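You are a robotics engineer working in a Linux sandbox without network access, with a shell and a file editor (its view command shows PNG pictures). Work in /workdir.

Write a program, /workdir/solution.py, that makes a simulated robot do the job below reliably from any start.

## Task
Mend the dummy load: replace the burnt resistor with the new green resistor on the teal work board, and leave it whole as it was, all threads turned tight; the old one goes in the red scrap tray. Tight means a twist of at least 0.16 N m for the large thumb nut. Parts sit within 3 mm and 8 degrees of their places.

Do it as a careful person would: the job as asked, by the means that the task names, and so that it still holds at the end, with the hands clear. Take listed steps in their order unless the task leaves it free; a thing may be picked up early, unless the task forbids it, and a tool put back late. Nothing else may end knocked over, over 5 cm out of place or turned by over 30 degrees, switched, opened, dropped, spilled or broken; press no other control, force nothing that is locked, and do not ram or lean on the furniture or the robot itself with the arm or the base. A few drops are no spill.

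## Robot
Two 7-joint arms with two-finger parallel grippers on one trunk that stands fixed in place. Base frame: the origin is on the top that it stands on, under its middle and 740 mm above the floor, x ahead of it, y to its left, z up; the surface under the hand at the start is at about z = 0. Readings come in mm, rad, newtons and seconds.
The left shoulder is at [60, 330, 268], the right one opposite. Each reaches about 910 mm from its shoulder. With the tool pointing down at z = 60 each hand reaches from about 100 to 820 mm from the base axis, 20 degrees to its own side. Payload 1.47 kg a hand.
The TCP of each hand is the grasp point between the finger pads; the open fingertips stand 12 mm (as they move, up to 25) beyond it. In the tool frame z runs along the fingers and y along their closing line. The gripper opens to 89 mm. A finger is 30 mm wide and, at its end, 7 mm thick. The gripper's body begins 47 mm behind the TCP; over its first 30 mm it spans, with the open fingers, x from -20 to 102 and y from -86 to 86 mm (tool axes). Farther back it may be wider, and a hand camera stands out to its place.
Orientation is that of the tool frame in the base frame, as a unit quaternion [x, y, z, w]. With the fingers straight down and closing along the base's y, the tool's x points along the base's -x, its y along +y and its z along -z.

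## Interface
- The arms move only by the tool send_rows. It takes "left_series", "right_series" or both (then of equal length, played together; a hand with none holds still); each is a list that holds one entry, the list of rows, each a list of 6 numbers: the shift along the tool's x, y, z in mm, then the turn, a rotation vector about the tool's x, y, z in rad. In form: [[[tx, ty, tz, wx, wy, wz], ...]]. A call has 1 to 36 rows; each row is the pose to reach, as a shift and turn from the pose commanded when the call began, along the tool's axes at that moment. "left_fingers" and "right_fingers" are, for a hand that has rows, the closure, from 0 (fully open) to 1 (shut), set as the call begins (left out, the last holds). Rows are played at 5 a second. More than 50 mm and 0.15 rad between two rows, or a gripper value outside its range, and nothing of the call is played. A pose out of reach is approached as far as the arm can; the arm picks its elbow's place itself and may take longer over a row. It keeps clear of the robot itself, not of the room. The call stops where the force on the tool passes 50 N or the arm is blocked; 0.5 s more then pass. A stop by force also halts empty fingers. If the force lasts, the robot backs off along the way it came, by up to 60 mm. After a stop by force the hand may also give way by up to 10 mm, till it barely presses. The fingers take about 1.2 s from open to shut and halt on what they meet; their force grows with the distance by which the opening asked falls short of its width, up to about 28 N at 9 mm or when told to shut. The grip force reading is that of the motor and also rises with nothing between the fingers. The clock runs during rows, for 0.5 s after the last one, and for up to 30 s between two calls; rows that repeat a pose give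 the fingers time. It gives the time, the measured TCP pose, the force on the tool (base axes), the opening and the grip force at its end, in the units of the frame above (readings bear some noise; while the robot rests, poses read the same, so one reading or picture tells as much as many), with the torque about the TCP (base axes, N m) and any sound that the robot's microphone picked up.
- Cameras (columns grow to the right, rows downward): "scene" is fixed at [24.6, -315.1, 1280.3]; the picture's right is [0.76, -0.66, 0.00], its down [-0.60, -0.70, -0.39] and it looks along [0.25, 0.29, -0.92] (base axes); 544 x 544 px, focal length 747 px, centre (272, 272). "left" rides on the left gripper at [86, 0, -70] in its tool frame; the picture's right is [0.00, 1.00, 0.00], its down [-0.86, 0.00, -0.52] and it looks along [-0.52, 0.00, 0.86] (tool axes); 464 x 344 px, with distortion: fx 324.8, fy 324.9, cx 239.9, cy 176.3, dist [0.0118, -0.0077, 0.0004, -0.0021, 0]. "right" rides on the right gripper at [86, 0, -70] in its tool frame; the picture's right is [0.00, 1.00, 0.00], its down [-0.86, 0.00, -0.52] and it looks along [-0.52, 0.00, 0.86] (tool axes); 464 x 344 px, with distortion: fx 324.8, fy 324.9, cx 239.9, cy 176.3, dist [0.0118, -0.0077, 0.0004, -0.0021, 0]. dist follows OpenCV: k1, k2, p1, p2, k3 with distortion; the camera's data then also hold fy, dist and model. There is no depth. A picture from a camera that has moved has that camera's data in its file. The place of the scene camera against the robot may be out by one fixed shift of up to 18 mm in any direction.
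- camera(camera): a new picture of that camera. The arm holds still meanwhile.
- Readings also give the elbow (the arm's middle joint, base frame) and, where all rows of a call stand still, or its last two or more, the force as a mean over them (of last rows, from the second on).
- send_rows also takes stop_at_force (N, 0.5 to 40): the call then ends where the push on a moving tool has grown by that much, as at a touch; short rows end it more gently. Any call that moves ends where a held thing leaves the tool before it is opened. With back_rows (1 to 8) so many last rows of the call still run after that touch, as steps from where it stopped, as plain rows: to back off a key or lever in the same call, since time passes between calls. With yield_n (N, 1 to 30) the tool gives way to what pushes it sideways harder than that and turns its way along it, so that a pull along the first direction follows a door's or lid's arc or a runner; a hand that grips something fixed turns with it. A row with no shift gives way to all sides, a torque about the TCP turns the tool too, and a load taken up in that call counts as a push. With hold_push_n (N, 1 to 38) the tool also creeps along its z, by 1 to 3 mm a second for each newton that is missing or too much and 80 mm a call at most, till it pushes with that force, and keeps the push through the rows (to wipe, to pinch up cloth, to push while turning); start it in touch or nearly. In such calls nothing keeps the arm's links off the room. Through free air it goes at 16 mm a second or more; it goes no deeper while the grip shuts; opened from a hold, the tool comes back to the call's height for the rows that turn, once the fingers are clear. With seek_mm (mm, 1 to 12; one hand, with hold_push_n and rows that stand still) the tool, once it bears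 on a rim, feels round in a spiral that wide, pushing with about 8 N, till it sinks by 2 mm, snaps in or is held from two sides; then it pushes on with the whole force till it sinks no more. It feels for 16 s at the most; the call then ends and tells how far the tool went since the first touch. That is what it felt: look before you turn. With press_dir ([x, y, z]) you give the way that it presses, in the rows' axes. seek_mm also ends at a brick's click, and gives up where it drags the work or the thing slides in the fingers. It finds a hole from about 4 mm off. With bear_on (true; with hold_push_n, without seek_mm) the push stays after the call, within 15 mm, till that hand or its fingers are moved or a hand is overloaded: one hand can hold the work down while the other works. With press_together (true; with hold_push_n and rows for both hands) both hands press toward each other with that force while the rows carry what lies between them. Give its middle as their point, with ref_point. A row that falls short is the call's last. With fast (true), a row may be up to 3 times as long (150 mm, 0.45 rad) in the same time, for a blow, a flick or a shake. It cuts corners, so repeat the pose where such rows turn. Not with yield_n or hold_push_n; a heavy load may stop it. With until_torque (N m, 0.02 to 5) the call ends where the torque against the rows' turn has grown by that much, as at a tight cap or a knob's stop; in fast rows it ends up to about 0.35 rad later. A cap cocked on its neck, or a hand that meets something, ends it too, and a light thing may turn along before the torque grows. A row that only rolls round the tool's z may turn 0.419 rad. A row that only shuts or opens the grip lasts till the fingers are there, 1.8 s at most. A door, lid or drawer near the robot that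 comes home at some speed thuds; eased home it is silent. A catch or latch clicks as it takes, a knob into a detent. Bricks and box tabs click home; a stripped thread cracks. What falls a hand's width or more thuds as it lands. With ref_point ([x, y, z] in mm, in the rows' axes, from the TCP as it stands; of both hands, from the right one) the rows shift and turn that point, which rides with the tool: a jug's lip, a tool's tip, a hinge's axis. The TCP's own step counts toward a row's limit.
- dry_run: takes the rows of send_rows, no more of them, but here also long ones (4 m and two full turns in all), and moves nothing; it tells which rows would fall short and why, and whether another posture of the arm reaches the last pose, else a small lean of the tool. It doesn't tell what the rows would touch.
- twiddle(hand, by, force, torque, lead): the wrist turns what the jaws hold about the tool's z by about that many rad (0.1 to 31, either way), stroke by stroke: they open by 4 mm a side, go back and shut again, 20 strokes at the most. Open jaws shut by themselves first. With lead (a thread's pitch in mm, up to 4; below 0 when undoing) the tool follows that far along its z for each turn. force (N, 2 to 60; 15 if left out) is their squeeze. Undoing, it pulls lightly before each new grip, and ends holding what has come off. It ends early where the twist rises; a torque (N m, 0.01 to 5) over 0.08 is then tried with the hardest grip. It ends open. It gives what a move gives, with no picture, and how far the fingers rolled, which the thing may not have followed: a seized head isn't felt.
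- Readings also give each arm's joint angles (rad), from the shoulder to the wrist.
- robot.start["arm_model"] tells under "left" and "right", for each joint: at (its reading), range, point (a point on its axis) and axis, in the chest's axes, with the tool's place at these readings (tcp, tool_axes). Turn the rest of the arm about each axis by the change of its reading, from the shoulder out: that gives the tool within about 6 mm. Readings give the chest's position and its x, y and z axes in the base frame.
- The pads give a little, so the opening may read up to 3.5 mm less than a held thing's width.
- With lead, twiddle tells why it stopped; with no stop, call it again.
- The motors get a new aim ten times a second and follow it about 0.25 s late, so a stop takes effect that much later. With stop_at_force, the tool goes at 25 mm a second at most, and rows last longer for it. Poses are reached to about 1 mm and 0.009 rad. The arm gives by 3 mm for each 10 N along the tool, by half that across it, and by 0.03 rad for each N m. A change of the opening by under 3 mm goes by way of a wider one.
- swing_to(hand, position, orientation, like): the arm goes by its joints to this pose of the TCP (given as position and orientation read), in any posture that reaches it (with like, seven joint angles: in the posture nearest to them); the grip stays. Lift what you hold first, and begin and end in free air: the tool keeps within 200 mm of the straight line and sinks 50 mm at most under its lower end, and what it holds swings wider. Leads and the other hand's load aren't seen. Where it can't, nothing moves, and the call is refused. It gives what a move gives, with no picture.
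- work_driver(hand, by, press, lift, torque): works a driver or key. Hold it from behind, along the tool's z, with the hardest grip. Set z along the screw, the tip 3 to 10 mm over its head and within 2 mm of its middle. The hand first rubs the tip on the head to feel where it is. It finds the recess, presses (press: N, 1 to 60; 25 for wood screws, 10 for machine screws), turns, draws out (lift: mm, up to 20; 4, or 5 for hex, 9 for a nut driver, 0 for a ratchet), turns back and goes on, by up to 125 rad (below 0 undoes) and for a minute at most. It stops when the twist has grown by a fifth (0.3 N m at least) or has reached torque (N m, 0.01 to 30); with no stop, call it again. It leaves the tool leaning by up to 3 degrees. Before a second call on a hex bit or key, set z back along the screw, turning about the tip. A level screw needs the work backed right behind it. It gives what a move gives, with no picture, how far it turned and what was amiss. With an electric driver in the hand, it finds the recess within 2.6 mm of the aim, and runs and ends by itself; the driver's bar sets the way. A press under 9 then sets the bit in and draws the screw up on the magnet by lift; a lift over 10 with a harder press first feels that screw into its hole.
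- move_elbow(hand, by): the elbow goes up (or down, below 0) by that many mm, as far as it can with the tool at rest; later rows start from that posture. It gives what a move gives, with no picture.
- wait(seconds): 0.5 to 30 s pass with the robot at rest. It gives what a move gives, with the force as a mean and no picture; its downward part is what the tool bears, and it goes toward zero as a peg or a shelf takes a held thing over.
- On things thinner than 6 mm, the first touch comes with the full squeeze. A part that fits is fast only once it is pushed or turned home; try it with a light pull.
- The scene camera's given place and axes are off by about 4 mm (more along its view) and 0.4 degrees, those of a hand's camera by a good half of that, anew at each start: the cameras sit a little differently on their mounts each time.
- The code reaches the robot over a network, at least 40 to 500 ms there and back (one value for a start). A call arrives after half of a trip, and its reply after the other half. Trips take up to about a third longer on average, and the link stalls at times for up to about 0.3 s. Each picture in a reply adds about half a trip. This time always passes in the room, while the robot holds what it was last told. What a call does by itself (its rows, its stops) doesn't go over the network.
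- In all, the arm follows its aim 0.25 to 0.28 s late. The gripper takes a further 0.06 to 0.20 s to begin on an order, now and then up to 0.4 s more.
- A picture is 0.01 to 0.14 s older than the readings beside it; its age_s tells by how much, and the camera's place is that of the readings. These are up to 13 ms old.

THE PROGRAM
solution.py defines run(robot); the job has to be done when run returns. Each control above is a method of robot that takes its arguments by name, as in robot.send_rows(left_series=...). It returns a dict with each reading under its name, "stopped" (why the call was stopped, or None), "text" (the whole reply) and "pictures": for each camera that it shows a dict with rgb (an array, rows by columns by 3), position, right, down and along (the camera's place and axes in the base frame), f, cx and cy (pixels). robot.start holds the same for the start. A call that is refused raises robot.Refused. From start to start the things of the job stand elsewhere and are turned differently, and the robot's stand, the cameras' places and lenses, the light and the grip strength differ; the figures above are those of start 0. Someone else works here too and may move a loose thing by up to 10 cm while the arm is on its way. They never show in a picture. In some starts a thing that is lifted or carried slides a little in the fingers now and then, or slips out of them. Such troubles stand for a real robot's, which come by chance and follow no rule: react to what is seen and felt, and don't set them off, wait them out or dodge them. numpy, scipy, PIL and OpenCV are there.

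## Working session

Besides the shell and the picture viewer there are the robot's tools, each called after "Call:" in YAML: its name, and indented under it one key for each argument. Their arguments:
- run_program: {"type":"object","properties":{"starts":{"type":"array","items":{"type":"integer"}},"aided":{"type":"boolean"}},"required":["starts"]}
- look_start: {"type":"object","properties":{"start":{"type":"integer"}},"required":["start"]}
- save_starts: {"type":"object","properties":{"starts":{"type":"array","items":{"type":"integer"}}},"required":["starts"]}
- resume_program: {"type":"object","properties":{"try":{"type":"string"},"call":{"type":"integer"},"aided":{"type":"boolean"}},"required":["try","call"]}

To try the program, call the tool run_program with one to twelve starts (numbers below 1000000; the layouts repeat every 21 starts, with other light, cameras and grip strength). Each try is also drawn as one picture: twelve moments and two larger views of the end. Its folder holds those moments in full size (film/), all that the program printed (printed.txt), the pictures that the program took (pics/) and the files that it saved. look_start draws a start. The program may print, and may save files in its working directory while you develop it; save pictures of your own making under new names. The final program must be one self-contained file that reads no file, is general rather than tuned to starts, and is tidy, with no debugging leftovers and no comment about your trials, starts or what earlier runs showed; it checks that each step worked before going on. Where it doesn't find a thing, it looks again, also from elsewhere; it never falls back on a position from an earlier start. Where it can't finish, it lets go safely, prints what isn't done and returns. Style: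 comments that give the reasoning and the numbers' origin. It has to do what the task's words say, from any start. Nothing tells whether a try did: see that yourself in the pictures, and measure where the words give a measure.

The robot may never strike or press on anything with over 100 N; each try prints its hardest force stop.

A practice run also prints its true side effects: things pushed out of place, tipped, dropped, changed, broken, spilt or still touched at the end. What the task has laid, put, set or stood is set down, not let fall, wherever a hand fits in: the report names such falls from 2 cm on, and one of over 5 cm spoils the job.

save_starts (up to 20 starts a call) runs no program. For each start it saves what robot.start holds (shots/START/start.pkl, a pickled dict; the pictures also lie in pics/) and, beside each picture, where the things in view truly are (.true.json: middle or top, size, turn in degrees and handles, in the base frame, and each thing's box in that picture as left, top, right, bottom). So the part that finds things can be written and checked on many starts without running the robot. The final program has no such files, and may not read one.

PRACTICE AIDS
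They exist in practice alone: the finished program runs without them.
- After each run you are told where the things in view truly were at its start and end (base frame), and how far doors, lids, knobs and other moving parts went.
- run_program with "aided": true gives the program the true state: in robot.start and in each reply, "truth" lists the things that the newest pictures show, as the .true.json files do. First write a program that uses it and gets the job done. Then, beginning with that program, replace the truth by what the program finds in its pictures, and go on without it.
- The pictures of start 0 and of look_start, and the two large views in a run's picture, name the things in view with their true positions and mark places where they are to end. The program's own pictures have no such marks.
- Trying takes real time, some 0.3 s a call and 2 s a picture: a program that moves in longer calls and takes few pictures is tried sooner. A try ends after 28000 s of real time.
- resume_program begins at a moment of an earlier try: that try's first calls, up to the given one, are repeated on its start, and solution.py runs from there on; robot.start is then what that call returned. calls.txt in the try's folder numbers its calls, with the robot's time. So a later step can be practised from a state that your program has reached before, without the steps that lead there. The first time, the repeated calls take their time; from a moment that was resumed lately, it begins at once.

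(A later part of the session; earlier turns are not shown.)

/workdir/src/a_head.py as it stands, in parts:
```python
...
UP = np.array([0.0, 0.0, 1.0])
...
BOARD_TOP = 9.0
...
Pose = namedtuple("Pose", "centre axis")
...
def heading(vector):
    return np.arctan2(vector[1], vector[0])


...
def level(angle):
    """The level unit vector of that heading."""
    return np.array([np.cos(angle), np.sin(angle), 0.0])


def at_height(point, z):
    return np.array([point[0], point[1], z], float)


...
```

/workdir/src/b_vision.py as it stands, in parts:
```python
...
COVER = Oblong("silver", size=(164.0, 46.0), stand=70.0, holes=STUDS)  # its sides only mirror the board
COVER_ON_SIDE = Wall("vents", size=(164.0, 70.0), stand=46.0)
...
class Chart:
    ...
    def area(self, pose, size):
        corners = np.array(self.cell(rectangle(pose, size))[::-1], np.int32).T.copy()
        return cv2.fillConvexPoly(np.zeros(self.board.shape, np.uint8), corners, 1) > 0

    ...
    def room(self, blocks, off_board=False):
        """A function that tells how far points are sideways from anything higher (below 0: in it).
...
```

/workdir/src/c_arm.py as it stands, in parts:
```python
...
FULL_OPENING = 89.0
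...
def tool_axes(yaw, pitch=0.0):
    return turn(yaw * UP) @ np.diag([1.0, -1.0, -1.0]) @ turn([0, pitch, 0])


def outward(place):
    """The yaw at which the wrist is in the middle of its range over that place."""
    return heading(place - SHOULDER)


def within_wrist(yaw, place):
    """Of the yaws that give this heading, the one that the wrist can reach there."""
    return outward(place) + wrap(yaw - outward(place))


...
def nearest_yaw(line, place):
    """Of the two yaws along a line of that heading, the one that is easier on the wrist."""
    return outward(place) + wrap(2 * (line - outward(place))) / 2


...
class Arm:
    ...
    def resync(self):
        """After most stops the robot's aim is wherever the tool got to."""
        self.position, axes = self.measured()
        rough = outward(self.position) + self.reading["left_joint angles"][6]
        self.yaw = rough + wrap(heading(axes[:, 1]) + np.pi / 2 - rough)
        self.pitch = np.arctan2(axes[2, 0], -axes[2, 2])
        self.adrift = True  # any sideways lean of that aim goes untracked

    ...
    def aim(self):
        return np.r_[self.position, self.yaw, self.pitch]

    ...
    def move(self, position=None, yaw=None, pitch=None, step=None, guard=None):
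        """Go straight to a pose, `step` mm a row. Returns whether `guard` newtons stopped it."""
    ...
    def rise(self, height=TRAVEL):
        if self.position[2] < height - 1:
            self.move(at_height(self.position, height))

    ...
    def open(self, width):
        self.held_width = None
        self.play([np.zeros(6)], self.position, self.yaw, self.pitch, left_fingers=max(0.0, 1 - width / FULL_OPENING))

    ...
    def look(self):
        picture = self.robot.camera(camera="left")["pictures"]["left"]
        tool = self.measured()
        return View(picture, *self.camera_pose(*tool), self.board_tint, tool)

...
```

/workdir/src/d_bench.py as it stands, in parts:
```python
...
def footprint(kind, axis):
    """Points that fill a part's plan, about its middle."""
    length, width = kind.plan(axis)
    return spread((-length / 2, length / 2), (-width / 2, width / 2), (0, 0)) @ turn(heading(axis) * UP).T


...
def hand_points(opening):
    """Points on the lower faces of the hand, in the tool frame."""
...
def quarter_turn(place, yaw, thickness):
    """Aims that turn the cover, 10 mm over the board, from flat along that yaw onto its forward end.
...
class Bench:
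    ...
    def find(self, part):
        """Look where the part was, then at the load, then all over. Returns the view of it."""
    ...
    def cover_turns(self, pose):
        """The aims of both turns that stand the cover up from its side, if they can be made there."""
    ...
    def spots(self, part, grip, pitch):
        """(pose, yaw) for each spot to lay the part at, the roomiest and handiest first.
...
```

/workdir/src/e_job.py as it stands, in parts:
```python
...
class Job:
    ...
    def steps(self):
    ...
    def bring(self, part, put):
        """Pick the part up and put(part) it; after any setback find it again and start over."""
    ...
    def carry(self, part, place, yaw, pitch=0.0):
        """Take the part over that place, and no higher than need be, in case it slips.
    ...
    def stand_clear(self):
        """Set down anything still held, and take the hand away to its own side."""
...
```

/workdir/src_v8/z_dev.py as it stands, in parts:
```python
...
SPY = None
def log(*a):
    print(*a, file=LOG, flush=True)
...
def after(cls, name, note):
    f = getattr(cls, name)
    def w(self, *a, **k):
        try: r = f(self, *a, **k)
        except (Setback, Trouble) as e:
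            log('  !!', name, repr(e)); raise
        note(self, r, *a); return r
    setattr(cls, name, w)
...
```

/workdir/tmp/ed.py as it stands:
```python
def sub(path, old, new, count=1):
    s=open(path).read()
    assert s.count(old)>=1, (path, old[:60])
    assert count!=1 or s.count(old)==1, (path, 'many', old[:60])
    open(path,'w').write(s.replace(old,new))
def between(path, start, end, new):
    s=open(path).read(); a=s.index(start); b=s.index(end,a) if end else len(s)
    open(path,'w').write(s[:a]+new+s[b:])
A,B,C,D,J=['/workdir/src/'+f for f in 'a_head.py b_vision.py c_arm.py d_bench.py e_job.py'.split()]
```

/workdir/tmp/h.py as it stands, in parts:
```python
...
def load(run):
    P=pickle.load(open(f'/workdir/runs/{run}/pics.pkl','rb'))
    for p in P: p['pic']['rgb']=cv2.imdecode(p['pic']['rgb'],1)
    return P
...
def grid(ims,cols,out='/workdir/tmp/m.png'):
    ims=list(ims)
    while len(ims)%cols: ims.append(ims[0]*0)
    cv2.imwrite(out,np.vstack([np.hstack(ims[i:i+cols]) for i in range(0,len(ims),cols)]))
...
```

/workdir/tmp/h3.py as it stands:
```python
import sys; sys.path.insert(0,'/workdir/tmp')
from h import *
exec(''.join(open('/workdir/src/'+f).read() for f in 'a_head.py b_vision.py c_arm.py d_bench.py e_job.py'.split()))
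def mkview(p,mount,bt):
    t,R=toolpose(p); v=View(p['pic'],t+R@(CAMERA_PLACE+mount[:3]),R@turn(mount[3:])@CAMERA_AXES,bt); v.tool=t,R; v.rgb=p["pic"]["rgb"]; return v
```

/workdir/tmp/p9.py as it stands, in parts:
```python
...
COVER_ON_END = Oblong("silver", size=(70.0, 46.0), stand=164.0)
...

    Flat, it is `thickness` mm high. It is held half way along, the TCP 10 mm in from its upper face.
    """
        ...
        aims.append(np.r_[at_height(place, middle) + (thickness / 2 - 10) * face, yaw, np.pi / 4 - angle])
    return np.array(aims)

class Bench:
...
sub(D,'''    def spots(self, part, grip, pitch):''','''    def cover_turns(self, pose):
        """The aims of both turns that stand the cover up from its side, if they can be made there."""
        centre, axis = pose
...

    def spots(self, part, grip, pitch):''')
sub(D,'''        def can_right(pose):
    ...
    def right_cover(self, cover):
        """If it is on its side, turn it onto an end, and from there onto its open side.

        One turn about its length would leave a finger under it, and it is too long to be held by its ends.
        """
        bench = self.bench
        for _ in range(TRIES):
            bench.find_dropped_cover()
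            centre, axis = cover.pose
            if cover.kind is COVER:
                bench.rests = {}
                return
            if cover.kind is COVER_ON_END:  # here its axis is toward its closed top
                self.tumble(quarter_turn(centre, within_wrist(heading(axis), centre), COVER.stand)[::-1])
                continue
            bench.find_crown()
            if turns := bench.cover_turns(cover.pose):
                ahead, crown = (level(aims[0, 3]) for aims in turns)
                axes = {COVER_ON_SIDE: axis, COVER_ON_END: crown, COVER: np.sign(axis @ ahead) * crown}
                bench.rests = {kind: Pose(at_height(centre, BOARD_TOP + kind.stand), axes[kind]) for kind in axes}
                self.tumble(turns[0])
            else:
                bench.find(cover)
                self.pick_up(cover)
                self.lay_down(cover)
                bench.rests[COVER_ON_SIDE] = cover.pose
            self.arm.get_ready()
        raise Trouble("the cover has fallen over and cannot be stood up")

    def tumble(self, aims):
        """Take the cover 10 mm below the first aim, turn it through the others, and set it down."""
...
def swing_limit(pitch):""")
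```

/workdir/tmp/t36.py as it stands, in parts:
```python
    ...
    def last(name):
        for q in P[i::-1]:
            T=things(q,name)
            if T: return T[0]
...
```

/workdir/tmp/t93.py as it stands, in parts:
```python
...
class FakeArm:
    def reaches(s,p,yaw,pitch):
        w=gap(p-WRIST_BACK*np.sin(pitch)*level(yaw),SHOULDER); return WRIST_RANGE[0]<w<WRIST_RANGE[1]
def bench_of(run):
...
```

```bash
cd /workdir/tmp; cat > t94.py <<'E'
from t93 import *
b=bench_of('020_start42'); b.cover.kind,b.cover.width=COVER_ON_SIDE,70
blocks=b.blocks(b.cover); r1,r2=b.chart.room(blocks),b.chart.room(blocks,True)
print(b.load.pose)
for p,y in b.spots(b.cover,Pose(np.array([0,0,1.]),np.array([1.,0,0])),0.0):
    centre,axis=p
    yaws = nearest_yaw(heading(axis), centre), within_wrist(heading(axis) + b.crown * np.pi / 2, centre)
    if max(abs(yaw - outward(centre)) for yaw in yaws) > 1.3: continue
    turns = quarter_turn(centre, yaws[0], 46), quarter_turn(centre, yaws[1], 70)[::-1]
    aims = np.vstack(turns) - np.r_[10 * UP, 0, 0]
    print(centre,np.degrees(yaws),[int(r2(aim[:3] + hand_points(89) @ tool_axes(*aim[3:]).T)) for aim in aims],r1(at_height(centre,9.5)+footprint(COVER,level(yaws[1]))),[b.arm.reaches(a[:3],*a[3:]) for a in aims[[0,3,4,7]]])
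print(aims)
E
python3 t94.py
```

```text
Pose(centre=array([364.,  86.,  33.]), axis=array([ 0., -1.,  0.]))
[414.66 268.08  55.  ] [-45.  45.] [24, 59, 59, 24, -36, 72, 90, 8] -4.0 [np.True_, np.True_, np.True_, np.True_]
[378.66 280.08  55.  ] [-45.  45.] [36, 68, 28, 4, -28, 95, 93, -4] 12.0 [np.True_, np.True_, np.True_, np.True_]
[342.66 280.08  55.  ] [ 45. -45.] [11, 62, 80, 8, -12, 68, 68, 54] 12.0 [np.True_, np.True_, np.True_, np.True_]
[438.66 280.08  55.  ] [ 45. -45.] [5, 78, 44, -40, -12, 48, 79, 8] 21.5752 [np.True_, np.True_, np.True_, np.True_]
[402.66 280.08  55.  ] [ 45. -45.] [-8, 89, 80, -32, 24, 66, 66, 28] 39.199997 [np.True_, np.True_, np.True_, np.True_]
[462.66  76.08  55.  ] [-90.   0.] [-4, 14, 20, 8, -60, 44, 88, -8] -28.0 [np.True_, np.True_, np.False_, np.True_]
[462.66 100.08  55.  ] [-90.   0.] [4, 12, 28, 4, -60, 44, 88, -8] -28.0 [np.True_, np.True_, np.True_, np.True_]
[462.66 148.08  55.  ] [-90.   0.] [4, 12, 12, 4, -60, 44, 88, -8] -28.0 [np.True_, np.True_, np.True_, np.True_]
[462.66  40.08  55.  ] [-90.   0.] [4, 12, 21, 16, -60, 44, 88, -8] -28.0 [np.True_, np.True_, np.False_, np.True_]
[330.66 256.08  55.  ] [ 45. -45.] [-4, 36, 56, 33, -12, 53, 53, 59] -16.0 [np.True_, np.True_, np.True_, np.False_]
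[438.66 256.08  55.  ] [-45.  45.] [16, 52, 44, -4, -24, 48, 92, 14] -8.0 [np.True_, np.True_, np.True_, np.True_]
[270.66  76.08  55.  ] [-90.   0.] [-8, 11, 12, -12, -8, 48, 52, 20] -32.0 [np.True_, np.True_, np.True_, np.True_]
[270.66 100.08  55.  ] [-90.   0.] [-8, 4, 23, -12, -12, 48, 52, 44] -32.0 [np.True_, np.True_, np.True_, np.True_]
[[270.66 100.08  45.    -1.57   0.79]
 [270.66  93.58  81.18  -1.57   0.26]
 [270.66  88.82  98.01  -1.57  -0.26]
 [270.66  87.08  91.    -1.57  -0.79]
 [295.66 100.08  91.     0.    -0.79]
 [292.32 100.08 110.01   0.    -0.26]
 [283.16 100.08 101.96   0.     0.26]
 [270.66 100.08  69.     0.     0.79]]
```

```bash
cd /workdir/tmp; python3 - <<'E'
s=open('p9.py').read()
a=s.index("    Flat, it is `thickness` mm high."); b=s.index("    return np.array(aims)")
s=s[:a]+'''    Flat, it is `thickness` mm high. The TCP is 10 mm in from its upper face, and 50 mm back from
    its middle: that keeps the flat hand over the things round the board when the cover is on end.
    """
    aims = []
    for angle in np.linspace(0, np.pi / 2, 4):
        sine, cosine = np.sin(angle), np.cos(angle)
        middle = at_height(place, BOARD_TOP + 10 + (COVER_ON_END.stand * sine + thickness * cosine) / 2)
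        face, back = cosine * UP + sine * level(yaw), sine * UP - cosine * level(yaw)
        aims.append(np.r_[middle + (thickness / 2 - 10) * face + 50 * back, yaw, np.pi / 4 - angle])
'''+s[b:]
open('p9.py','w').write(s)
E
python3 p9.py; python3 t94.py; timeout 500 python3 t93.py
```

```text
Pose(centre=array([364.,  86.,  33.]), axis=array([ 0., -1.,  0.]))
[414.66 268.08  55.  ] [-45.  45.] [28, 75, 105, 60, 52, 112, 87, -12] -4.0 [np.True_, np.True_, np.True_, np.True_]
[378.66 280.08  55.  ] [-45.  45.] [4, 79, 119, 28, 88, 148, 83, -12] 12.0 [np.True_, np.True_, np.True_, np.True_]
[342.66 280.08  55.  ] [ 45. -45.] [8, 53, 92, 119, -4, 184, 128, 12] 12.0 [np.True_, np.True_, np.True_, np.False_]
[438.66 280.08  55.  ] [ 45. -45.] [-8, 83, 92, 36, 28, 88, 121, 5] 21.5752 [np.True_, np.True_, np.True_, np.True_]
[402.66 280.08  55.  ] [ 45. -45.] [-11, 60, 107, 72, 57, 124, 116, 34] 39.199997 [np.True_, np.True_, np.True_, np.True_]
[462.66  76.08  55.  ] [-90.   0.] [4, 36, 49, 47, -24, 92, 52, -11] -28.0 [np.True_, np.True_, np.False_, np.True_]
[462.66 100.08  55.  ] [-90.   0.] [4, 36, 44, 46, -24, 92, 52, -12] -28.0 [np.True_, np.True_, np.True_, np.True_]
[462.66 148.08  55.  ] [-90.   0.] [8, 37, 47, 12, -24, 92, 52, -12] -28.0 [np.True_, np.True_, np.True_, np.True_]
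[462.66  40.08  55.  ] [-90.   0.] [4, 36, 44, 44, -24, 92, 52, -12] -28.0 [np.True_, np.True_, np.False_, np.True_]
[330.66 256.08  55.  ] [ 45. -45.] [-12, 34, 69, 92, -8, 196, 116, 30] -16.0 [np.True_, np.True_, np.True_, np.False_]
[438.66 256.08  55.  ] [-45.  45.] [19, 79, 92, 36, 28, 88, 95, -8] -8.0 [np.True_, np.True_, np.True_, np.True_]
[270.66  76.08  55.  ] [-90.   0.] [-8, 32, 43, 39, 20, 200, 96, 12] -32.0 [np.True_, np.True_, np.True_, np.True_]
[270.66 100.08  55.  ] [-90.   0.] [-8, 32, 36, 44, 20, 200, 96, 12] -32.0 [np.True_, np.True_, np.True_, np.True_]
[[270.66 150.08  45.    -1.57   0.79]
 [270.66 136.88 106.18  -1.57   0.26]
 [270.66 113.82 141.32  -1.57  -0.26]
 [270.66  87.08 141.    -1.57  -0.79]
 [295.66 100.08 141.     0.    -0.79]
 [267.32 100.08 153.32   0.    -0.26]
 [239.86 100.08 126.96   0.     0.26]
 [220.66 100.08  69.     0.     0.79]]
020_start42 0 ['0/49 [] 1.6s', '0/49 [] 1.3s']
020_start43 1 ['0/40 [] 1.6s', '0/40 [] 1.8s']
020_start44 2 ['0/51 [] 1.5s', '0/51 [] 1.6s']
020_start45 3 ['0/25 [] 1.4s', '0/25 [] 1.4s']
020_start46 4 ['0/49 [] 1.7s', '0/49 [] 1.9s']
020_start47 5 ['0/44 [] 1.9s', '0/44 [] 1.9s']
020_start48 6 ['0/48 [] 1.7s', '0/48 [] 2.0s']
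020_start49 7 ['1/46 [(35, [262.0, 126.0], -90)] 1.8s', '0/46 [] 2.0s']
020_start50 8 ['0/44 [] 1.9s', '0/44 [] 2.1s']
020_start51 9 ['0/40 [] 1.7s', '0/40 [] 1.6s']
020_start52 10 ['0/40 [] 1.2s', '0/40 [] 1.6s']
020_start53 11 ['0/33 [] 1.5s', '0/33 [] 1.4s']
026_start54 12 ['1/31 [(20, [347.0, 333.0], -135)] 1.2s', '1/31 [(6, [347.0, 333.0], 45)] 1.5s']
026_start55 13 ['0/32 [] 1.2s', '0/32 [] 1.2s']
026_start56 14 ['0/27 [] 1.2s', '0/27 [] 1.2s']
026_start57 15 ['0/18 [] 1.4s', '0/18 [] 1.1s']
026_start58 16 ['0/40 [] 1.2s', '0/40 [] 1.3s']
026_start59 17 ['0/42 [] 1.4s', '0/42 [] 1.5s']
026_start60 18 ['0/35 [] 1.2s', '0/35 [] 1.2s']
026_start61 19 ['0/58 [] 1.4s', '0/58 [] 1.7s']
026_start64 1 ['0/48 [] 1.9s', '0/48 [] 1.6s']
026_start66 3 ['0/31 [] 1.3s', '0/31 [] 1.4s']
026_start69 6 ['0/38 [] 1.5s', '0/38 [] 1.5s']
026_start74 11 ['0/23 [] 1.1s', '0/23 [] 1.3s']
027_start100 16 ['1/44 [(25, [349.0, 335.0], -135)] 1.5s', '0/44 [] 1.2s']
027_start121 16 ['0/32 [] 1.3s', '0/32 [] 1.1s']
027_start142 16 ['0/39 [] 1.2s', '0/39 [] 1.1s']
027_start58 16 ['0/40 [] 1.2s', '0/40 [] 1.3s']
027_start63 0 ['0/38 [] 1.4s', '0/38 [] 1.2s']
027_start65 2 ['1/52 [(33, [360.0, 340.0], -135)] 1.3s', '1/52 [(13, [360.0, 340.0], 45)] 1.3s']
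027_start67 4 ['0/42 [] 1.3s', '0/42 [] 1.5s']
027_start68 5 ['0/72 [] 1.7s', '0/72 [] 1.9s']
027_start70 7 ['0/40 [] 1.2s', '0/40 [] 1.6s']
027_start79 16 ['0/40 [] 1.5s', '0/40 [] 1.4s']
```

```bash
cd /workdir/tmp; python3 - <<'E'
s=open('p9.py').read()
a=s.index('''        """The aims of both turns that stand the cover up from its side'''); b=s.index("    def spots(self, part, grip, pitch):''')")
s=s[:a]+'''        """The aims that put the cover from its side on an end, if it can be stood up there.

        They end with its closed top facing ahead, so that the second turn goes back the same way.
        """
        centre, axis = pose
        yaw = nearest_yaw(heading(axis), centre)
        facing = yaw - self.crown * np.sign(axis @ level(yaw)) * np.pi / 2
        first, faced = (quarter_turn(centre, towards, COVER_ON_SIDE.stand) for towards in (yaw, facing))
        aims = np.vstack([first, faced[-1], quarter_turn(centre, yaw, COVER.stand)]) - np.r_[10 * UP, 0, 0]
        hand = np.vstack([aim[:3] + hand_points(FULL_OPENING) @ tool_axes(*aim[3:]).T for aim in aims])
        foot = at_height(centre, BOARD_TOP + 0.5) + footprint(COVER_ON_SIDE, axis)
        blocks = self.blocks(self.cover)
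        if (abs(yaw - outward(centre)) < swing_limit(np.pi / 4) and self.chart.room(blocks)(foot) > 0
                and self.chart.room(blocks, off_board=True)(hand) > 4
                and all(self.arm.reaches(aim[:3], *aim[3:]) for aim in aims[[0, 3, 4]])):
            return [*first, faced[-1]]
        return None

'''+s[b:]
a=s.index("            if turns := bench.cover_turns"); b=s.index("            else:\n                bench.find(cover)")
s=s[:a]+'''            if aims := bench.cover_turns(cover.pose):
                axes = {COVER_ON_SIDE: axis, COVER_ON_END: level(aims[0][3]), COVER: axis}
                bench.rests = {kind: Pose(at_height(centre, BOARD_TOP + kind.stand), axes[kind]) for kind in axes}
                self.tumble(np.array(aims))
'''+s[b:]
open('p9.py','w').write(s)
E
python3 p9.py; timeout 500 python3 t93.py
```

```text
020_start42 0 ['3/49 [(8, [415.0, 268.0], 135)] 2.0s', '3/49 [(4, [415.0, 268.0], -45)] 1.8s']
020_start43 1 ['2/40 [(12, [423.0, 221.0], 135)] 1.6s', '5/40 [(6, [399.0, 221.0], -45)] 1.9s']
020_start44 2 ['3/51 [(9, [420.0, 317.0], 135)] 1.9s', '3/51 [(4, [408.0, 317.0], -45)] 1.5s']
020_start45 3 ['3/25 [(7, [340.0, 335.0], -135)] 1.4s', '3/25 [(6, [340.0, 335.0], 45)] 1.4s']
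020_start46 4 ['2/49 [(14, [429.0, 222.0], 135)] 1.6s', '5/49 [(6, [405.0, 222.0], -45)] 1.7s']
020_start47 5 ['2/44 [(13, [428.0, 220.0], 135)] 1.6s', '3/44 [(6, [404.0, 220.0], -45)] 1.4s']
020_start48 6 ['2/48 [(16, [424.0, 223.0], 135)] 2.2s', '5/48 [(6, [400.0, 223.0], -45)] 2.0s']
020_start49 7 ['4/46 [(0, [382.0, 186.0], 0)] 1.7s', '4/46 [(0, [382.0, 186.0], 0)] 1.6s']
020_start50 8 ['1/44 [(15, [429.0, 221.0], 135)] 1.5s', '2/44 [(6, [393.0, 221.0], -45)] 1.5s']
020_start51 9 ['2/40 [(13, [421.0, 223.0], 135)] 1.7s', '5/40 [(6, [409.0, 223.0], -45)] 1.8s']
020_start52 10 ['0/40 [] 1.7s', '0/40 [] 1.6s']
020_start53 11 ['0/33 [] 1.8s', '0/33 [] 1.9s']
026_start54 12 ['5/31 [(5, [419.0, 321.0], 135)] 1.9s', '5/31 [(4, [407.0, 321.0], -45)] 1.9s']
026_start55 13 ['3/32 [(9, [422.0, 265.0], 135)] 1.5s', '3/32 [(5, [410.0, 265.0], -45)] 1.4s']
026_start56 14 ['3/27 [(12, [394.0, 323.0], 135)] 1.6s', '2/27 [(4, [394.0, 323.0], -45)] 1.6s']
026_start57 15 ['1/18 [(15, [382.0, 228.0], -45)] 1.1s', '1/18 [(15, [382.0, 228.0], -45)] 1.2s']
026_start58 16 ['3/40 [(8, [402.0, 323.0], 135)] 1.7s', '4/40 [(4, [402.0, 323.0], -45)] 2.1s']
026_start59 17 ['3/42 [(9, [419.0, 221.0], 135)] 1.8s', '4/42 [(6, [407.0, 221.0], -45)] 1.5s']
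026_start60 18 ['4/35 [(8, [406.0, 318.0], 135)] 1.5s', '1/35 [(4, [406.0, 318.0], -45)] 1.6s']
026_start61 19 ['2/58 [(12, [433.0, 217.0], 135)] 2.1s', '3/58 [(5, [409.0, 217.0], -45)] 2.0s']
026_start64 1 ['3/48 [(16, [438.0, 216.0], 135)] 1.9s', '4/48 [(6, [414.0, 216.0], -45)] 1.9s']
026_start66 3 ['3/31 [(14, [341.0, 335.0], -135)] 1.6s', '3/31 [(9, [341.0, 335.0], 45)] 1.5s']
026_start69 6 ['1/38 [(15, [415.0, 224.0], 135)] 1.7s', '3/38 [(6, [415.0, 212.0], -45)] 1.6s']
026_start74 11 ['0/23 [] 1.4s', '0/23 [] 1.4s']
027_start100 16 ['5/44 [(13, [397.0, 323.0], 135)] 1.8s', '6/44 [(6, [397.0, 323.0], -45)] 1.7s']
027_start121 16 ['3/32 [(7, [418.0, 313.0], 135)] 1.7s', '4/32 [(4, [418.0, 313.0], -45)] 1.5s']
027_start142 16 ['4/39 [(5, [420.0, 320.0], 135)] 1.9s', '3/39 [(4, [408.0, 320.0], -45)] 1.7s']
027_start58 16 ['3/40 [(8, [402.0, 323.0], 135)] 1.5s', '4/40 [(4, [402.0, 323.0], -45)] 1.5s']
027_start63 0 ['3/38 [(7, [407.0, 267.0], 135)] 1.3s', '2/38 [(5, [407.0, 267.0], -45)] 1.3s']
027_start65 2 ['5/52 [(7, [420.0, 316.0], 135)] 1.6s', '5/52 [(5, [408.0, 316.0], -45)] 1.7s']
027_start67 4 ['2/42 [(23, [404.0, 228.0], 135)] 1.3s', '3/42 [(6, [416.0, 216.0], -45)] 1.3s']
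027_start68 5 ['3/72 [(16, [421.0, 223.0], 135)] 1.8s', '5/72 [(7, [397.0, 223.0], -45)] 1.8s']
027_start70 7 ['3/40 [(0, [407.0, 186.0], 0)] 1.4s', '4/40 [(0, [407.0, 186.0], 0)] 1.3s']
027_start79 16 ['3/40 [(7, [418.0, 316.0], 135)] 1.7s', '4/40 [(4, [418.0, 316.0], -45)] 1.6s']
```

```bash
cd /workdir/tmp; cat > t94.py <<'E'
from t93 import *
ims=[]
for run in ('020_start52','020_start53','020_start42'):
  b=bench_of(run); b.cover.kind,b.cover.width=COVER_ON_SIDE,70
  blocks=b.blocks(b.cover); r1,r2=b.chart.room(blocks),b.chart.room(blocks,True)
  print(b.load.pose)
  h=np.maximum(b.chart.clutter,b.chart.ground)
  for pose,size,top in blocks: h[b.chart.area(pose,size)]=top
  ims.append(cv2.resize(cv2.applyColorMap(np.clip(h*1.8+20*b.chart.board,0,255).astype(np.uint8),cv2.COLORMAP_JET)[::-1,::-1],None,fx=2,fy=2,interpolation=0))
  for p,y in b.spots(b.cover,Pose(np.array([0,0,1.]),np.array([1.,0,0])),0.0):
    centre,axis=p
    yaw = nearest_yaw(heading(axis), centre)
    if abs(yaw - outward(centre)) > 1.3: continue
    facing = yaw - b.crown * np.sign(axis @ level(yaw)) * np.pi / 2
    first, faced = (quarter_turn(centre, towards, COVER_ON_SIDE.stand) for towards in (yaw, facing))
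    aims = np.vstack([first, faced[-1], quarter_turn(centre, yaw, COVER.stand)]) - np.r_[10 * UP, 0, 0]
    print(centre,np.degrees([yaw,yaw-outward(centre)]).round(),[int(r2(aim[:3] + hand_points(89) @ tool_axes(*aim[3:]).T)) for aim in aims],[int(b.arm.reaches(a[:3],*a[3:])) for a in aims[[0,3,4]]])
grid(ims,3)
E
python3 t94.py
```

```text
Pose(centre=array([314.,  36.,  33.]), axis=array([ 0., -1.,  0.]))
[334.56 228.78  55.  ] [-0. 20.] [32, 68, 96, 44, 20, 47, 96, 160, 32] [0, 1, 1]
[346.56 228.78  55.  ] [ 0. 19.] [32, 68, 96, 32, 20, 45, 96, 148, 20] [0, 1, 1]
[334.56 240.78  55.  ] [ 0. 18.] [44, 80, 108, 44, 32, 59, 108, 160, 32] [0, 1, 1]
[346.56 240.78  55.  ] [-0. 17.] [44, 80, 108, 32, 32, 57, 108, 148, 20] [0, 1, 1]
[358.56 216.78  55.  ] [-45. -24.] [25, 74, 104, 52, -4, 28, 104, 108, 44] [0, 1, 1]
[334.56 228.78  55.  ] [-45. -25.] [8, 69, 119, 31, -4, 35, 119, 132, 37] [0, 1, 1]
[406.56 204.78  55.  ] [-90. -70.] [-16, 84, 100, 4, 41, 20, 96, 108, 4] [1, 1, 1]
[394.56 192.78  55.  ] [-90. -68.] [-4, 96, 116, -4, -16, 32, 108, 124, -4] [1, 1, 1]
[406.56 180.78  55.  ] [-90. -67.] [12, 84, 104, 4, -24, 44, 96, 112, 12] [1, 1, 1]
[334.56 228.78  55.  ] [45. 65.] [-12, 51, 99, 76, 31, -8, 84, 132, 68] [1, 1, 1]
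[346.56 228.78  55.  ] [45. 64.] [-12, 55, 102, 64, 43, -8, 87, 120, 56] [1, 1, 1]
[322.56 228.78  55.  ] [-90. -69.] [-36, 84, 152, 20, 96, -8, 156, 192, 8] [1, 1, 0]
[ 406.56 -107.22   55.  ] [-90. -38.] [-8, 39, 79, 64, 14, -4, 63, 108, 64] [1, 0, 1]
[346.56 228.78  55.  ] [-90. -71.] [-40, 84, 152, 20, 92, -8, 156, 168, 8] [1, 1, 0]
[334.56 228.78  55.  ] [-90. -70.] [-36, 84, 152, 20, 44, -8, 156, 184, 8] [1, 1, 1]
[346.56 228.78  55.  ] [-90. -71.] [-40, 84, 152, 20, 32, -8, 156, 172, 8] [1, 1, 1]
[358.56 228.78  55.  ] [45. 64.] [-12, 62, 108, 52, 116, -8, 92, 108, 44] [1, 1, 0]
[ 406.56 -131.22   55.  ] [-90. -37.] [-8, 57, 100, 64, -24, -8, 83, 108, 64] [1, 0, 0]
[382.56 180.78  55.  ] [-0. 25.] [-20, 23, 62, -8, -4, -8, 51, 112, -16] [1, 1, 1]
[394.56 180.78  55.  ] [-0. 24.] [-16, 31, 70, -16, -4, -8, 57, 100, -24] [1, 1, 1]
[394.56 192.78  55.  ] [-0. 22.] [-8, 39, 79, -16, -4, -8, 67, 100, -24] [1, 1, 1]
[ 406.56 -155.22   55.  ] [-90. -36.] [-8, 78, 100, 64, 61, -8, 96, 108, 64] [1, 0, 1]
[418.56  24.78  55.  ] [-90. -50.] [8, 44, 55, 48, -4, 8, 49, 96, 48] [1, 1, 1]
[418.56  48.78  55.  ] [-90. -52.] [8, 44, 48, 46, -8, 20, 48, 96, 48] [1, 1, 1]
[334.56 228.78  55.  ] [45. 65.] [-12, 51, 99, 76, 119, -8, 84, 132, 68] [1, 1, 0]
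[418.56 -11.22  55.  ] [-90. -46.] [8, 44, 48, 48, -4, 8, 48, 96, 48] [1, 1, 1]
[418.56  96.78  55.  ] [-90. -57.] [16, 44, 51, 12, -4, 40, 52, 96, 14] [1, 1, 1]
[418.56 -59.22  55.  ] [-90. -43.] [8, 44, 52, 48, -4, 8, 48, 96, 48] [1, 0, 1]
[418.56 144.78  55.  ] [-90. -63.] [28, 67, 83, 25, -4, 40, 84, 96, 17] [1, 1, 1]
[418.56  48.78  55.  ] [-90. -52.] [8, 44, 48, 46, -32, 20, 48, 96, 48] [1, 1, 1]
[418.56  36.78  55.  ] [-90. -51.] [8, 44, 51, 48, -32, 17, 48, 96, 48] [1, 1, 1]
[418.56  96.78  55.  ] [-90. -57.] [16, 44, 51, 12, -32, 40, 52, 96, 14] [1, 1, 1]
[214.56   0.78  55.  ] [-90. -25.] [-12, 36, 45, 44, 100, 4, 46, 200, 44] [1, 1, 1]
[ 406.56 -155.22   55.  ] [-90. -36.] [-4, 78, 104, 64, -24, -4, 96, 112, 64] [1, 0, 0]
[418.56 -11.22  55.  ] [-90. -46.] [8, 44, 48, 48, -32, 8, 48, 96, 48] [1, 1, 1]
[418.56 -59.22  55.  ] [-90. -43.] [8, 44, 52, 48, -32, 11, 48, 96, 48] [1, 0, 0]
[ 382.56 -203.22   55.  ] [ 0. 59.] [-8, 71, 116, -8, 88, 23, 143, 112, -16] [1, 0, 0]
[ 382.56 -203.22   55.  ] [-0. 59.] [-8, 71, 116, -8, 64, 23, 143, 112, -16] [1, 0, 1]
[ 394.56 -203.22   55.  ] [-0. 58.] [-8, 79, 104, -16, 64, 28, 146, 100, -24] [1, 0, 1]
[ 394.56 -203.22   55.  ] [-0. 58.] [-8, 79, 104, -16, 72, 28, 146, 100, -24] [1, 0, 0]
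Pose(centre=array([314.,  36.,  33.]), axis=array([ 0., -1.,  0.]))
[339.66 262.17  55.  ] [-0. 14.] [20, 75, 128, 44, 52, 28, 128, 160, 32] [0, 1, 1]
[351.66 238.17  55.  ] [-45. -28.] [11, 58, 124, 52, 5, 30, 124, 120, 59] [0, 1, 1]
[351.66 238.17  55.  ] [45. 62.] [-12, 67, 113, 68, 52, -12, 96, 120, 60] [1, 1, 1]
[411.66 214.17  55.  ] [-90. -72.] [-24, 84, 108, 12, 44, 12, 100, 112, 12] [1, 1, 1]
[387.66 250.17  55.  ] [-0. 14.] [8, 62, 120, -8, 40, 20, 121, 112, -12] [0, 1, 1]
[399.66 226.17  55.  ] [-90. -73.] [-36, 88, 120, 16, -12, -4, 112, 124, 4] [1, 1, 1]
[351.66 238.17  55.  ] [45. 62.] [-12, 67, 113, 68, 124, -12, 96, 120, 60] [1, 1, 0]
[399.66 214.17  55.  ] [ 0. 19.] [-12, 61, 99, -12, 4, -12, 87, 100, -24] [0, 1, 1]
[411.66  22.17  55.  ] [-90. -49.] [-8, 36, 51, 46, 4, 5, 45, 112, 44] [1, 1, 1]
[411.66  -1.83  55.  ] [-90. -47.] [4, 36, 44, 44, 4, 4, 45, 112, 45] [1, 1, 1]
[327.66 238.17  55.  ] [ 0. 19.] [38, 80, 104, 56, 28, 38, 104, 172, 44] [0, 1, 1]
[339.66 238.17  55.  ] [-0. 18.] [26, 80, 104, 44, 28, 26, 104, 160, 32] [0, 1, 1]
[411.66  58.17  55.  ] [-90. -52.] [-8, 36, 44, 38, 4, 12, 44, 112, 50] [1, 1, 1]
[411.66  46.17  55.  ] [-90. -51.] [4, 36, 44, 49, -24, 12, 44, 112, 49] [1, 1, 1]
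[411.66  -1.83  55.  ] [-90. -47.] [4, 36, 44, 44, -24, 4, 45, 112, 45] [1, 1, 1]
[411.66 106.17  55.  ] [-90. -58.] [-8, 39, 51, 12, 4, -8, 54, 112, 12] [1, 1, 1]
[411.66  58.17  55.  ] [-90. -52.] [-8, 36, 44, 37, -24, 12, 44, 112, 49] [1, 1, 1]
[411.66 -49.83  55.  ] [-90. -43.] [4, 36, 47, 61, 4, 4, 44, 112, 68] [1, 0, 1]
[363.66 238.17  55.  ] [-45. -28.] [14, 55, 112, 56, 56, 19, 124, 108, 48] [0, 1, 1]
[423.66 154.17  55.  ] [-90. -64.] [12, 72, 92, 31, -4, 12, 88, 96, 25] [1, 1, 1]
[411.66 106.17  55.  ] [-90. -58.] [-8, 39, 51, 12, -24, -8, 54, 112, 12] [1, 1, 1]
[327.66 238.17  55.  ] [45. 64.] [-12, 61, 106, 92, 33, -4, 91, 144, 84] [1, 1, 1]
[423.66 154.17  55.  ] [-90. -64.] [12, 72, 92, 31, -28, 12, 88, 96, 25] [1, 1, 1]
[411.66 -49.83  55.  ] [-90. -43.] [4, 36, 47, 61, -24, 4, 44, 112, 68] [1, 0, 0]
[327.66 238.17  55.  ] [45. 64.] [-12, 61, 106, 92, 128, -4, 91, 144, 84] [1, 1, 0]
[387.66 238.17  55.  ] [-45. -29.] [-4, 52, 88, 32, 32, -4, 129, 84, 24] [1, 1, 1]
[219.66  22.17  55.  ] [-90. -27.] [-5, 32, 48, 42, 96, 4, 41, 200, 40] [1, 1, 1]
[219.66  58.17  55.  ] [-90. -30.] [-4, 32, 40, 37, 96, 8, 40, 200, 49] [0, 1, 1]
[423.66 -97.83  55.  ] [-90. -40.] [12, 51, 84, 52, -4, 12, 71, 96, 52] [1, 0, 1]
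[387.66 238.17  55.  ] [-45. -29.] [-4, 52, 88, 32, 31, -4, 129, 84, 24] [1, 1, 1]
[219.66  46.17  55.  ] [-90. -29.] [-8, 32, 40, 49, 8, 8, 40, 200, 46] [1, 1, 1]
[219.66  58.17  55.  ] [-90. -30.] [-4, 32, 40, 37, 8, 8, 40, 200, 49] [0, 1, 1]
[423.66 -97.83  55.  ] [-90. -40.] [12, 51, 84, 52, -28, 12, 71, 96, 52] [1, 0, 0]
Pose(centre=array([364.,  86.,  33.]), axis=array([ 0., -1.,  0.]))
[366.66 280.08  55.  ] [-0.  9.] [35, 72, 96, 72, 20, 58, 96, 188, 60] [0, 1, 1]
[390.66 280.08  55.  ] [0. 9.] [32, 72, 96, 48, 20, 51, 96, 164, 36] [0, 1, 1]
[366.66 292.08  55.  ] [-0.  7.] [40, 84, 108, 72, 32, 42, 108, 188, 60] [0, 1, 1]
[390.66 292.08  55.  ] [-0.  7.] [41, 84, 108, 48, 32, 49, 108, 164, 36] [0, 1, 1]
[414.66 268.08  55.  ] [-45. -35.] [28, 75, 105, 60, 4, 31, 104, 112, 52] [1, 1, 1]
[414.66 268.08  55.  ] [-45. -35.] [28, 75, 105, 60, 60, 31, 104, 112, 52] [1, 1, 1]
[438.66 268.08  55.  ] [-0.  9.] [20, 63, 95, -4, 8, 24, 89, 116, -8] [0, 1, 1]
[438.66 292.08  55.  ] [-0.  6.] [44, 70, 117, -4, 32, 48, 113, 116, -8] [0, 1, 1]
[342.66 280.08  55.  ] [45. 55.] [8, 53, 92, 119, -4, 12, 81, 184, 124] [1, 1, 1]
[378.66 280.08  55.  ] [-45. -36.] [4, 79, 119, 28, 4, 28, 120, 148, 33] [1, 1, 1]
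[438.66 268.08  55.  ] [-45. -36.] [11, 72, 92, 36, 36, 16, 109, 88, 28] [1, 1, 1]
[450.66 232.08  55.  ] [-0. 14.] [-12, 36, 76, -8, -8, -12, 62, 104, -20] [1, 1, 1]
[342.66 280.08  55.  ] [45. 55.] [8, 53, 92, 119, 127, 12, 81, 184, 124] [1, 1, 1]
[390.66 280.08  55.  ] [45. 54.] [-12, 55, 100, 84, 39, -4, 86, 136, 76] [1, 1, 1]
[378.66 280.08  55.  ] [-45. -36.] [4, 79, 119, 28, 96, 28, 120, 148, 33] [1, 1, 1]
[330.66 256.08  55.  ] [-0. 15.] [26, 62, 78, 75, -4, 64, 79, 200, 72] [0, 1, 1]
[438.66 280.08  55.  ] [45. 53.] [-8, 83, 92, 36, 122, -8, 111, 88, 28] [1, 1, 1]
[402.66 280.08  55.  ] [45. 53.] [-11, 60, 107, 72, 116, -11, 90, 124, 64] [1, 1, 1]
[462.66  76.08  55.  ] [-90. -58.] [4, 36, 49, 47, -4, 8, 44, 116, 44] [1, 1, 1]
[462.66 100.08  55.  ] [-90. -60.] [4, 36, 44, 46, -4, 12, 44, 116, 51] [1, 1, 1]
[330.66 256.08  55.  ] [45. 60.] [-12, 34, 69, 92, -4, 12, 59, 196, 102] [1, 1, 1]
[462.66 148.08  55.  ] [-90. -66.] [8, 37, 47, 12, -4, 38, 49, 116, 14] [1, 1, 1]
[462.66  40.08  55.  ] [-90. -54.] [4, 36, 44, 44, -4, 4, 44, 116, 47] [1, 1, 1]
[462.66 100.08  55.  ] [-90. -60.] [4, 36, 44, 46, -20, 12, 44, 116, 51] [1, 1, 1]
[462.66  88.08  55.  ] [-90. -59.] [4, 36, 46, 51, -20, 12, 44, 116, 47] [1, 1, 1]
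[462.66 148.08  55.  ] [-90. -66.] [8, 37, 47, 8, -20, 38, 49, 116, 11] [1, 1, 1]
[330.66 256.08  55.  ] [45. 60.] [-12, 34, 69, 92, 114, 12, 59, 196, 102] [1, 1, 0]
[462.66  40.08  55.  ] [-90. -54.] [4, 36, 44, 44, -20, 4, 44, 116, 47] [1, 1, 0]
[438.66 256.08  55.  ] [-45. -34.] [19, 79, 92, 36, 8, 25, 97, 88, 28] [1, 1, 1]
[426.66 232.08  55.  ] [ 0. 15.] [-20, 24, 59, 12, -4, -4, 51, 128, -4] [1, 1, 1]
[438.66 280.08  55.  ] [45. 53.] [-8, 83, 92, 36, 36, -8, 111, 88, 28] [1, 1, 1]
[270.66  76.08  55.  ] [-90. -40.] [-8, 32, 43, 39, 92, 5, 36, 200, 36] [1, 1, 1]
[270.66 100.08  55.  ] [-90. -42.] [-8, 32, 36, 44, 92, 8, 36, 200, 45] [1, 1, 1]
[270.66 100.08  55.  ] [-90. -42.] [-8, 32, 36, 44, 8, 8, 36, 200, 45] [1, 1, 1]
[270.66  88.08  55.  ] [-90. -41.] [-8, 32, 38, 45, 8, 8, 36, 200, 39] [1, 1, 1]
```

View /workdir/tmp/m.png

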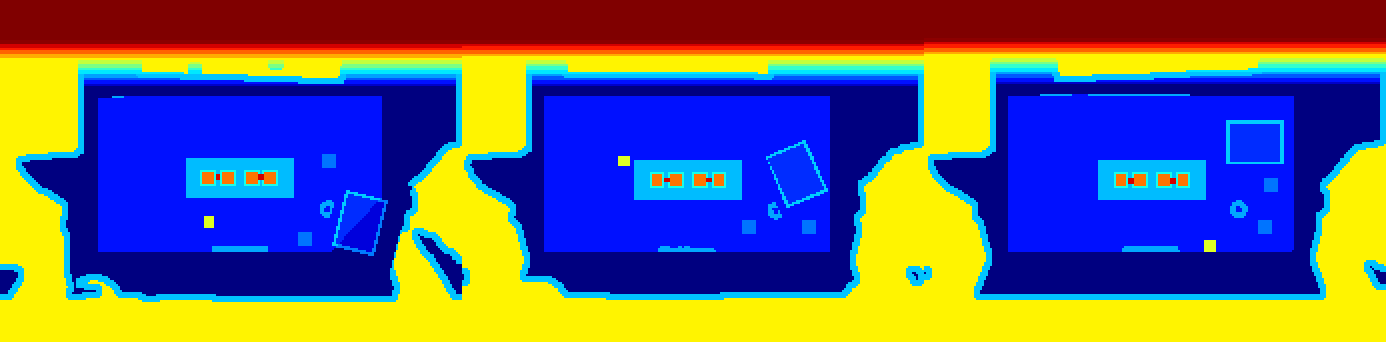

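```bash
cd /workdir/tmp; python3 - <<'E'
s=open('p9.py').read()
s=s.replace('''        if (abs(yaw - outward(centre)) < swing_limit(np.pi / 4) and self.chart.room(blocks)(foot) > 0
                and self.chart.room(blocks, off_board=True)(hand) > 4''','''        if (abs(yaw - outward(centre)) < swing_limit(np.pi / 4) + 0.35 and self.chart.room(blocks)(foot) > 0
                and self.chart.room(blocks, off_board=True)(hand) > 3''')
open('p9.py','w').write(s)
E
python3 p9.py; sed -i "s/glob.glob('.workdir.runs.02\[067\]_\*')/glob.glob('\/workdir\/runs\/'+sys.argv[1])/" t93.py; python3 t93.py '020_start5[0-3]'; python3 t93.py '026_start[57][47]'
cat > ../src/x_topple.py <<'E'


def practice(robot):
    """Drill: let the cover fall on its side, and stand it up again."""
    rng = np.random.default_rng(int(np.asarray(robot.start['pictures']['scene']['rgb']).sum()) % 100000)
    job = Job(robot); arm, bench = job.arm, job.bench; cover = bench.cover
    def true_of():
        return [(t['centre'], t['yaw'], t.get('tilt')) for t in SPY.truth or [] if t['name'] == 'vented cover' and 'centre' in t]
    def drop(part):
        spots = bench.spots(part, job.grip, 0.0)
        pose, yaw = next(s for s in [spots[rng.integers(min(len(spots), 12))] for _ in range(20)] if arm.reaches(s[0].centre, s[1], 0.0))
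        job.carry(part, pose.centre, yaw)
        arm.move(at_height(pose.centre, 125))
        lean = rng.choice([-1, 1]) * 0.85
        rows = [[0, 0, 0, lean * k / 6, 0, 0] for k in range(1, 7)]
        robot.send_rows(left_series=[rows]); robot.send_rows(left_series=[[[0] * 6] * 6], left_fingers=0.0)
        robot.send_rows(left_series=[[[0, 0, -30, 0, 0, 0], [0, 0, -60, 0, 0, 0]]])
        arm.reading = robot.send_rows(left_series=[(-np.array(rows)).tolist()])
        arm.held_width = None; arm.resync(); arm.rise(); arm.look()
        log('DROP', pose.centre, np.degrees(yaw), lean, '->', true_of()); print('DROP', true_of(), end=' ')
    global print
    print = lambda *a, **k: __builtins__['print'](*a, **k) if k or 'Trying again' not in str(a) else log('SETBACK', *a)
    for name, step in job.steps()[:3]:
        step()
    bench.find(bench.load)
    try:
        for _ in range(2):
            job.bring(cover, drop); t0 = SPY.last['time_s']
            job.bring(cover, job.lay_down)
            log('RESULT ok', true_of(), 't %.0f' % (SPY.last['time_s'] - t0)); print('ok', true_of(), 'believed %.0f' % np.degrees(heading(cover.pose.axis)), '%.0f s' % (SPY.last['time_s'] - t0))
        bench.find(bench.load); job.bring(cover, job.put_cover_on)
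    except (Trouble, Setback) as e:
        log('RESULT FAILED', e); print('FAILED', e)
    job.stand_clear()


after(Bench, 'find_dropped_cover', lambda b, r: log('  dropped', b.cover.kind.size, b.cover.pose.centre, b.cover.pose.axis.round(2).tolist(), [(t['centre'], t['yaw'], t.get('tilt')) for t in SPY.truth or [] if t['name'] == 'vented cover' and 'centre' in t]))
after(Bench, 'find_crown', lambda b, r: log('  crown', b.crown))
after(Job, 'tumble', lambda j, r, a: log('== t%.0f tumble' % SPY.last['time_s'], a[0], a[-1]))
E
cd ..; ./build.sh z_dev.py x_topple.py
```

```text
020_start50 8 ['2/44 [(15, [429.0, 221.0], 135)] 2.4s', '3/44 [(6, [393.0, 221.0], -45)] 2.2s']
020_start51 9 ['2/40 [(13, [421.0, 223.0], 135)] 2.3s', '5/40 [(6, [409.0, 223.0], -45)] 2.1s']
020_start52 10 ['0/40 [] 2.2s', '1/40 [(8, [407.0, 181.0], 90)] 2.3s']
020_start53 11 ['1/33 [(9, [412.0, -2.0], -90)] 2.1s', '2/33 [(13, [412.0, 46.0], 90)] 1.9s']
026_start54 12 ['7/31 [(5, [419.0, 321.0], 135)] 2.0s', '7/31 [(4, [407.0, 321.0], -45)] 1.7s']
026_start57 15 ['1/18 [(15, [382.0, 228.0], -45)] 1.5s', '1/18 [(15, [382.0, 228.0], -45)] 1.5s']
026_start74 11 ['0/23 [] 1.7s', '0/23 [] 1.7s']
1974 ../solution.py
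```

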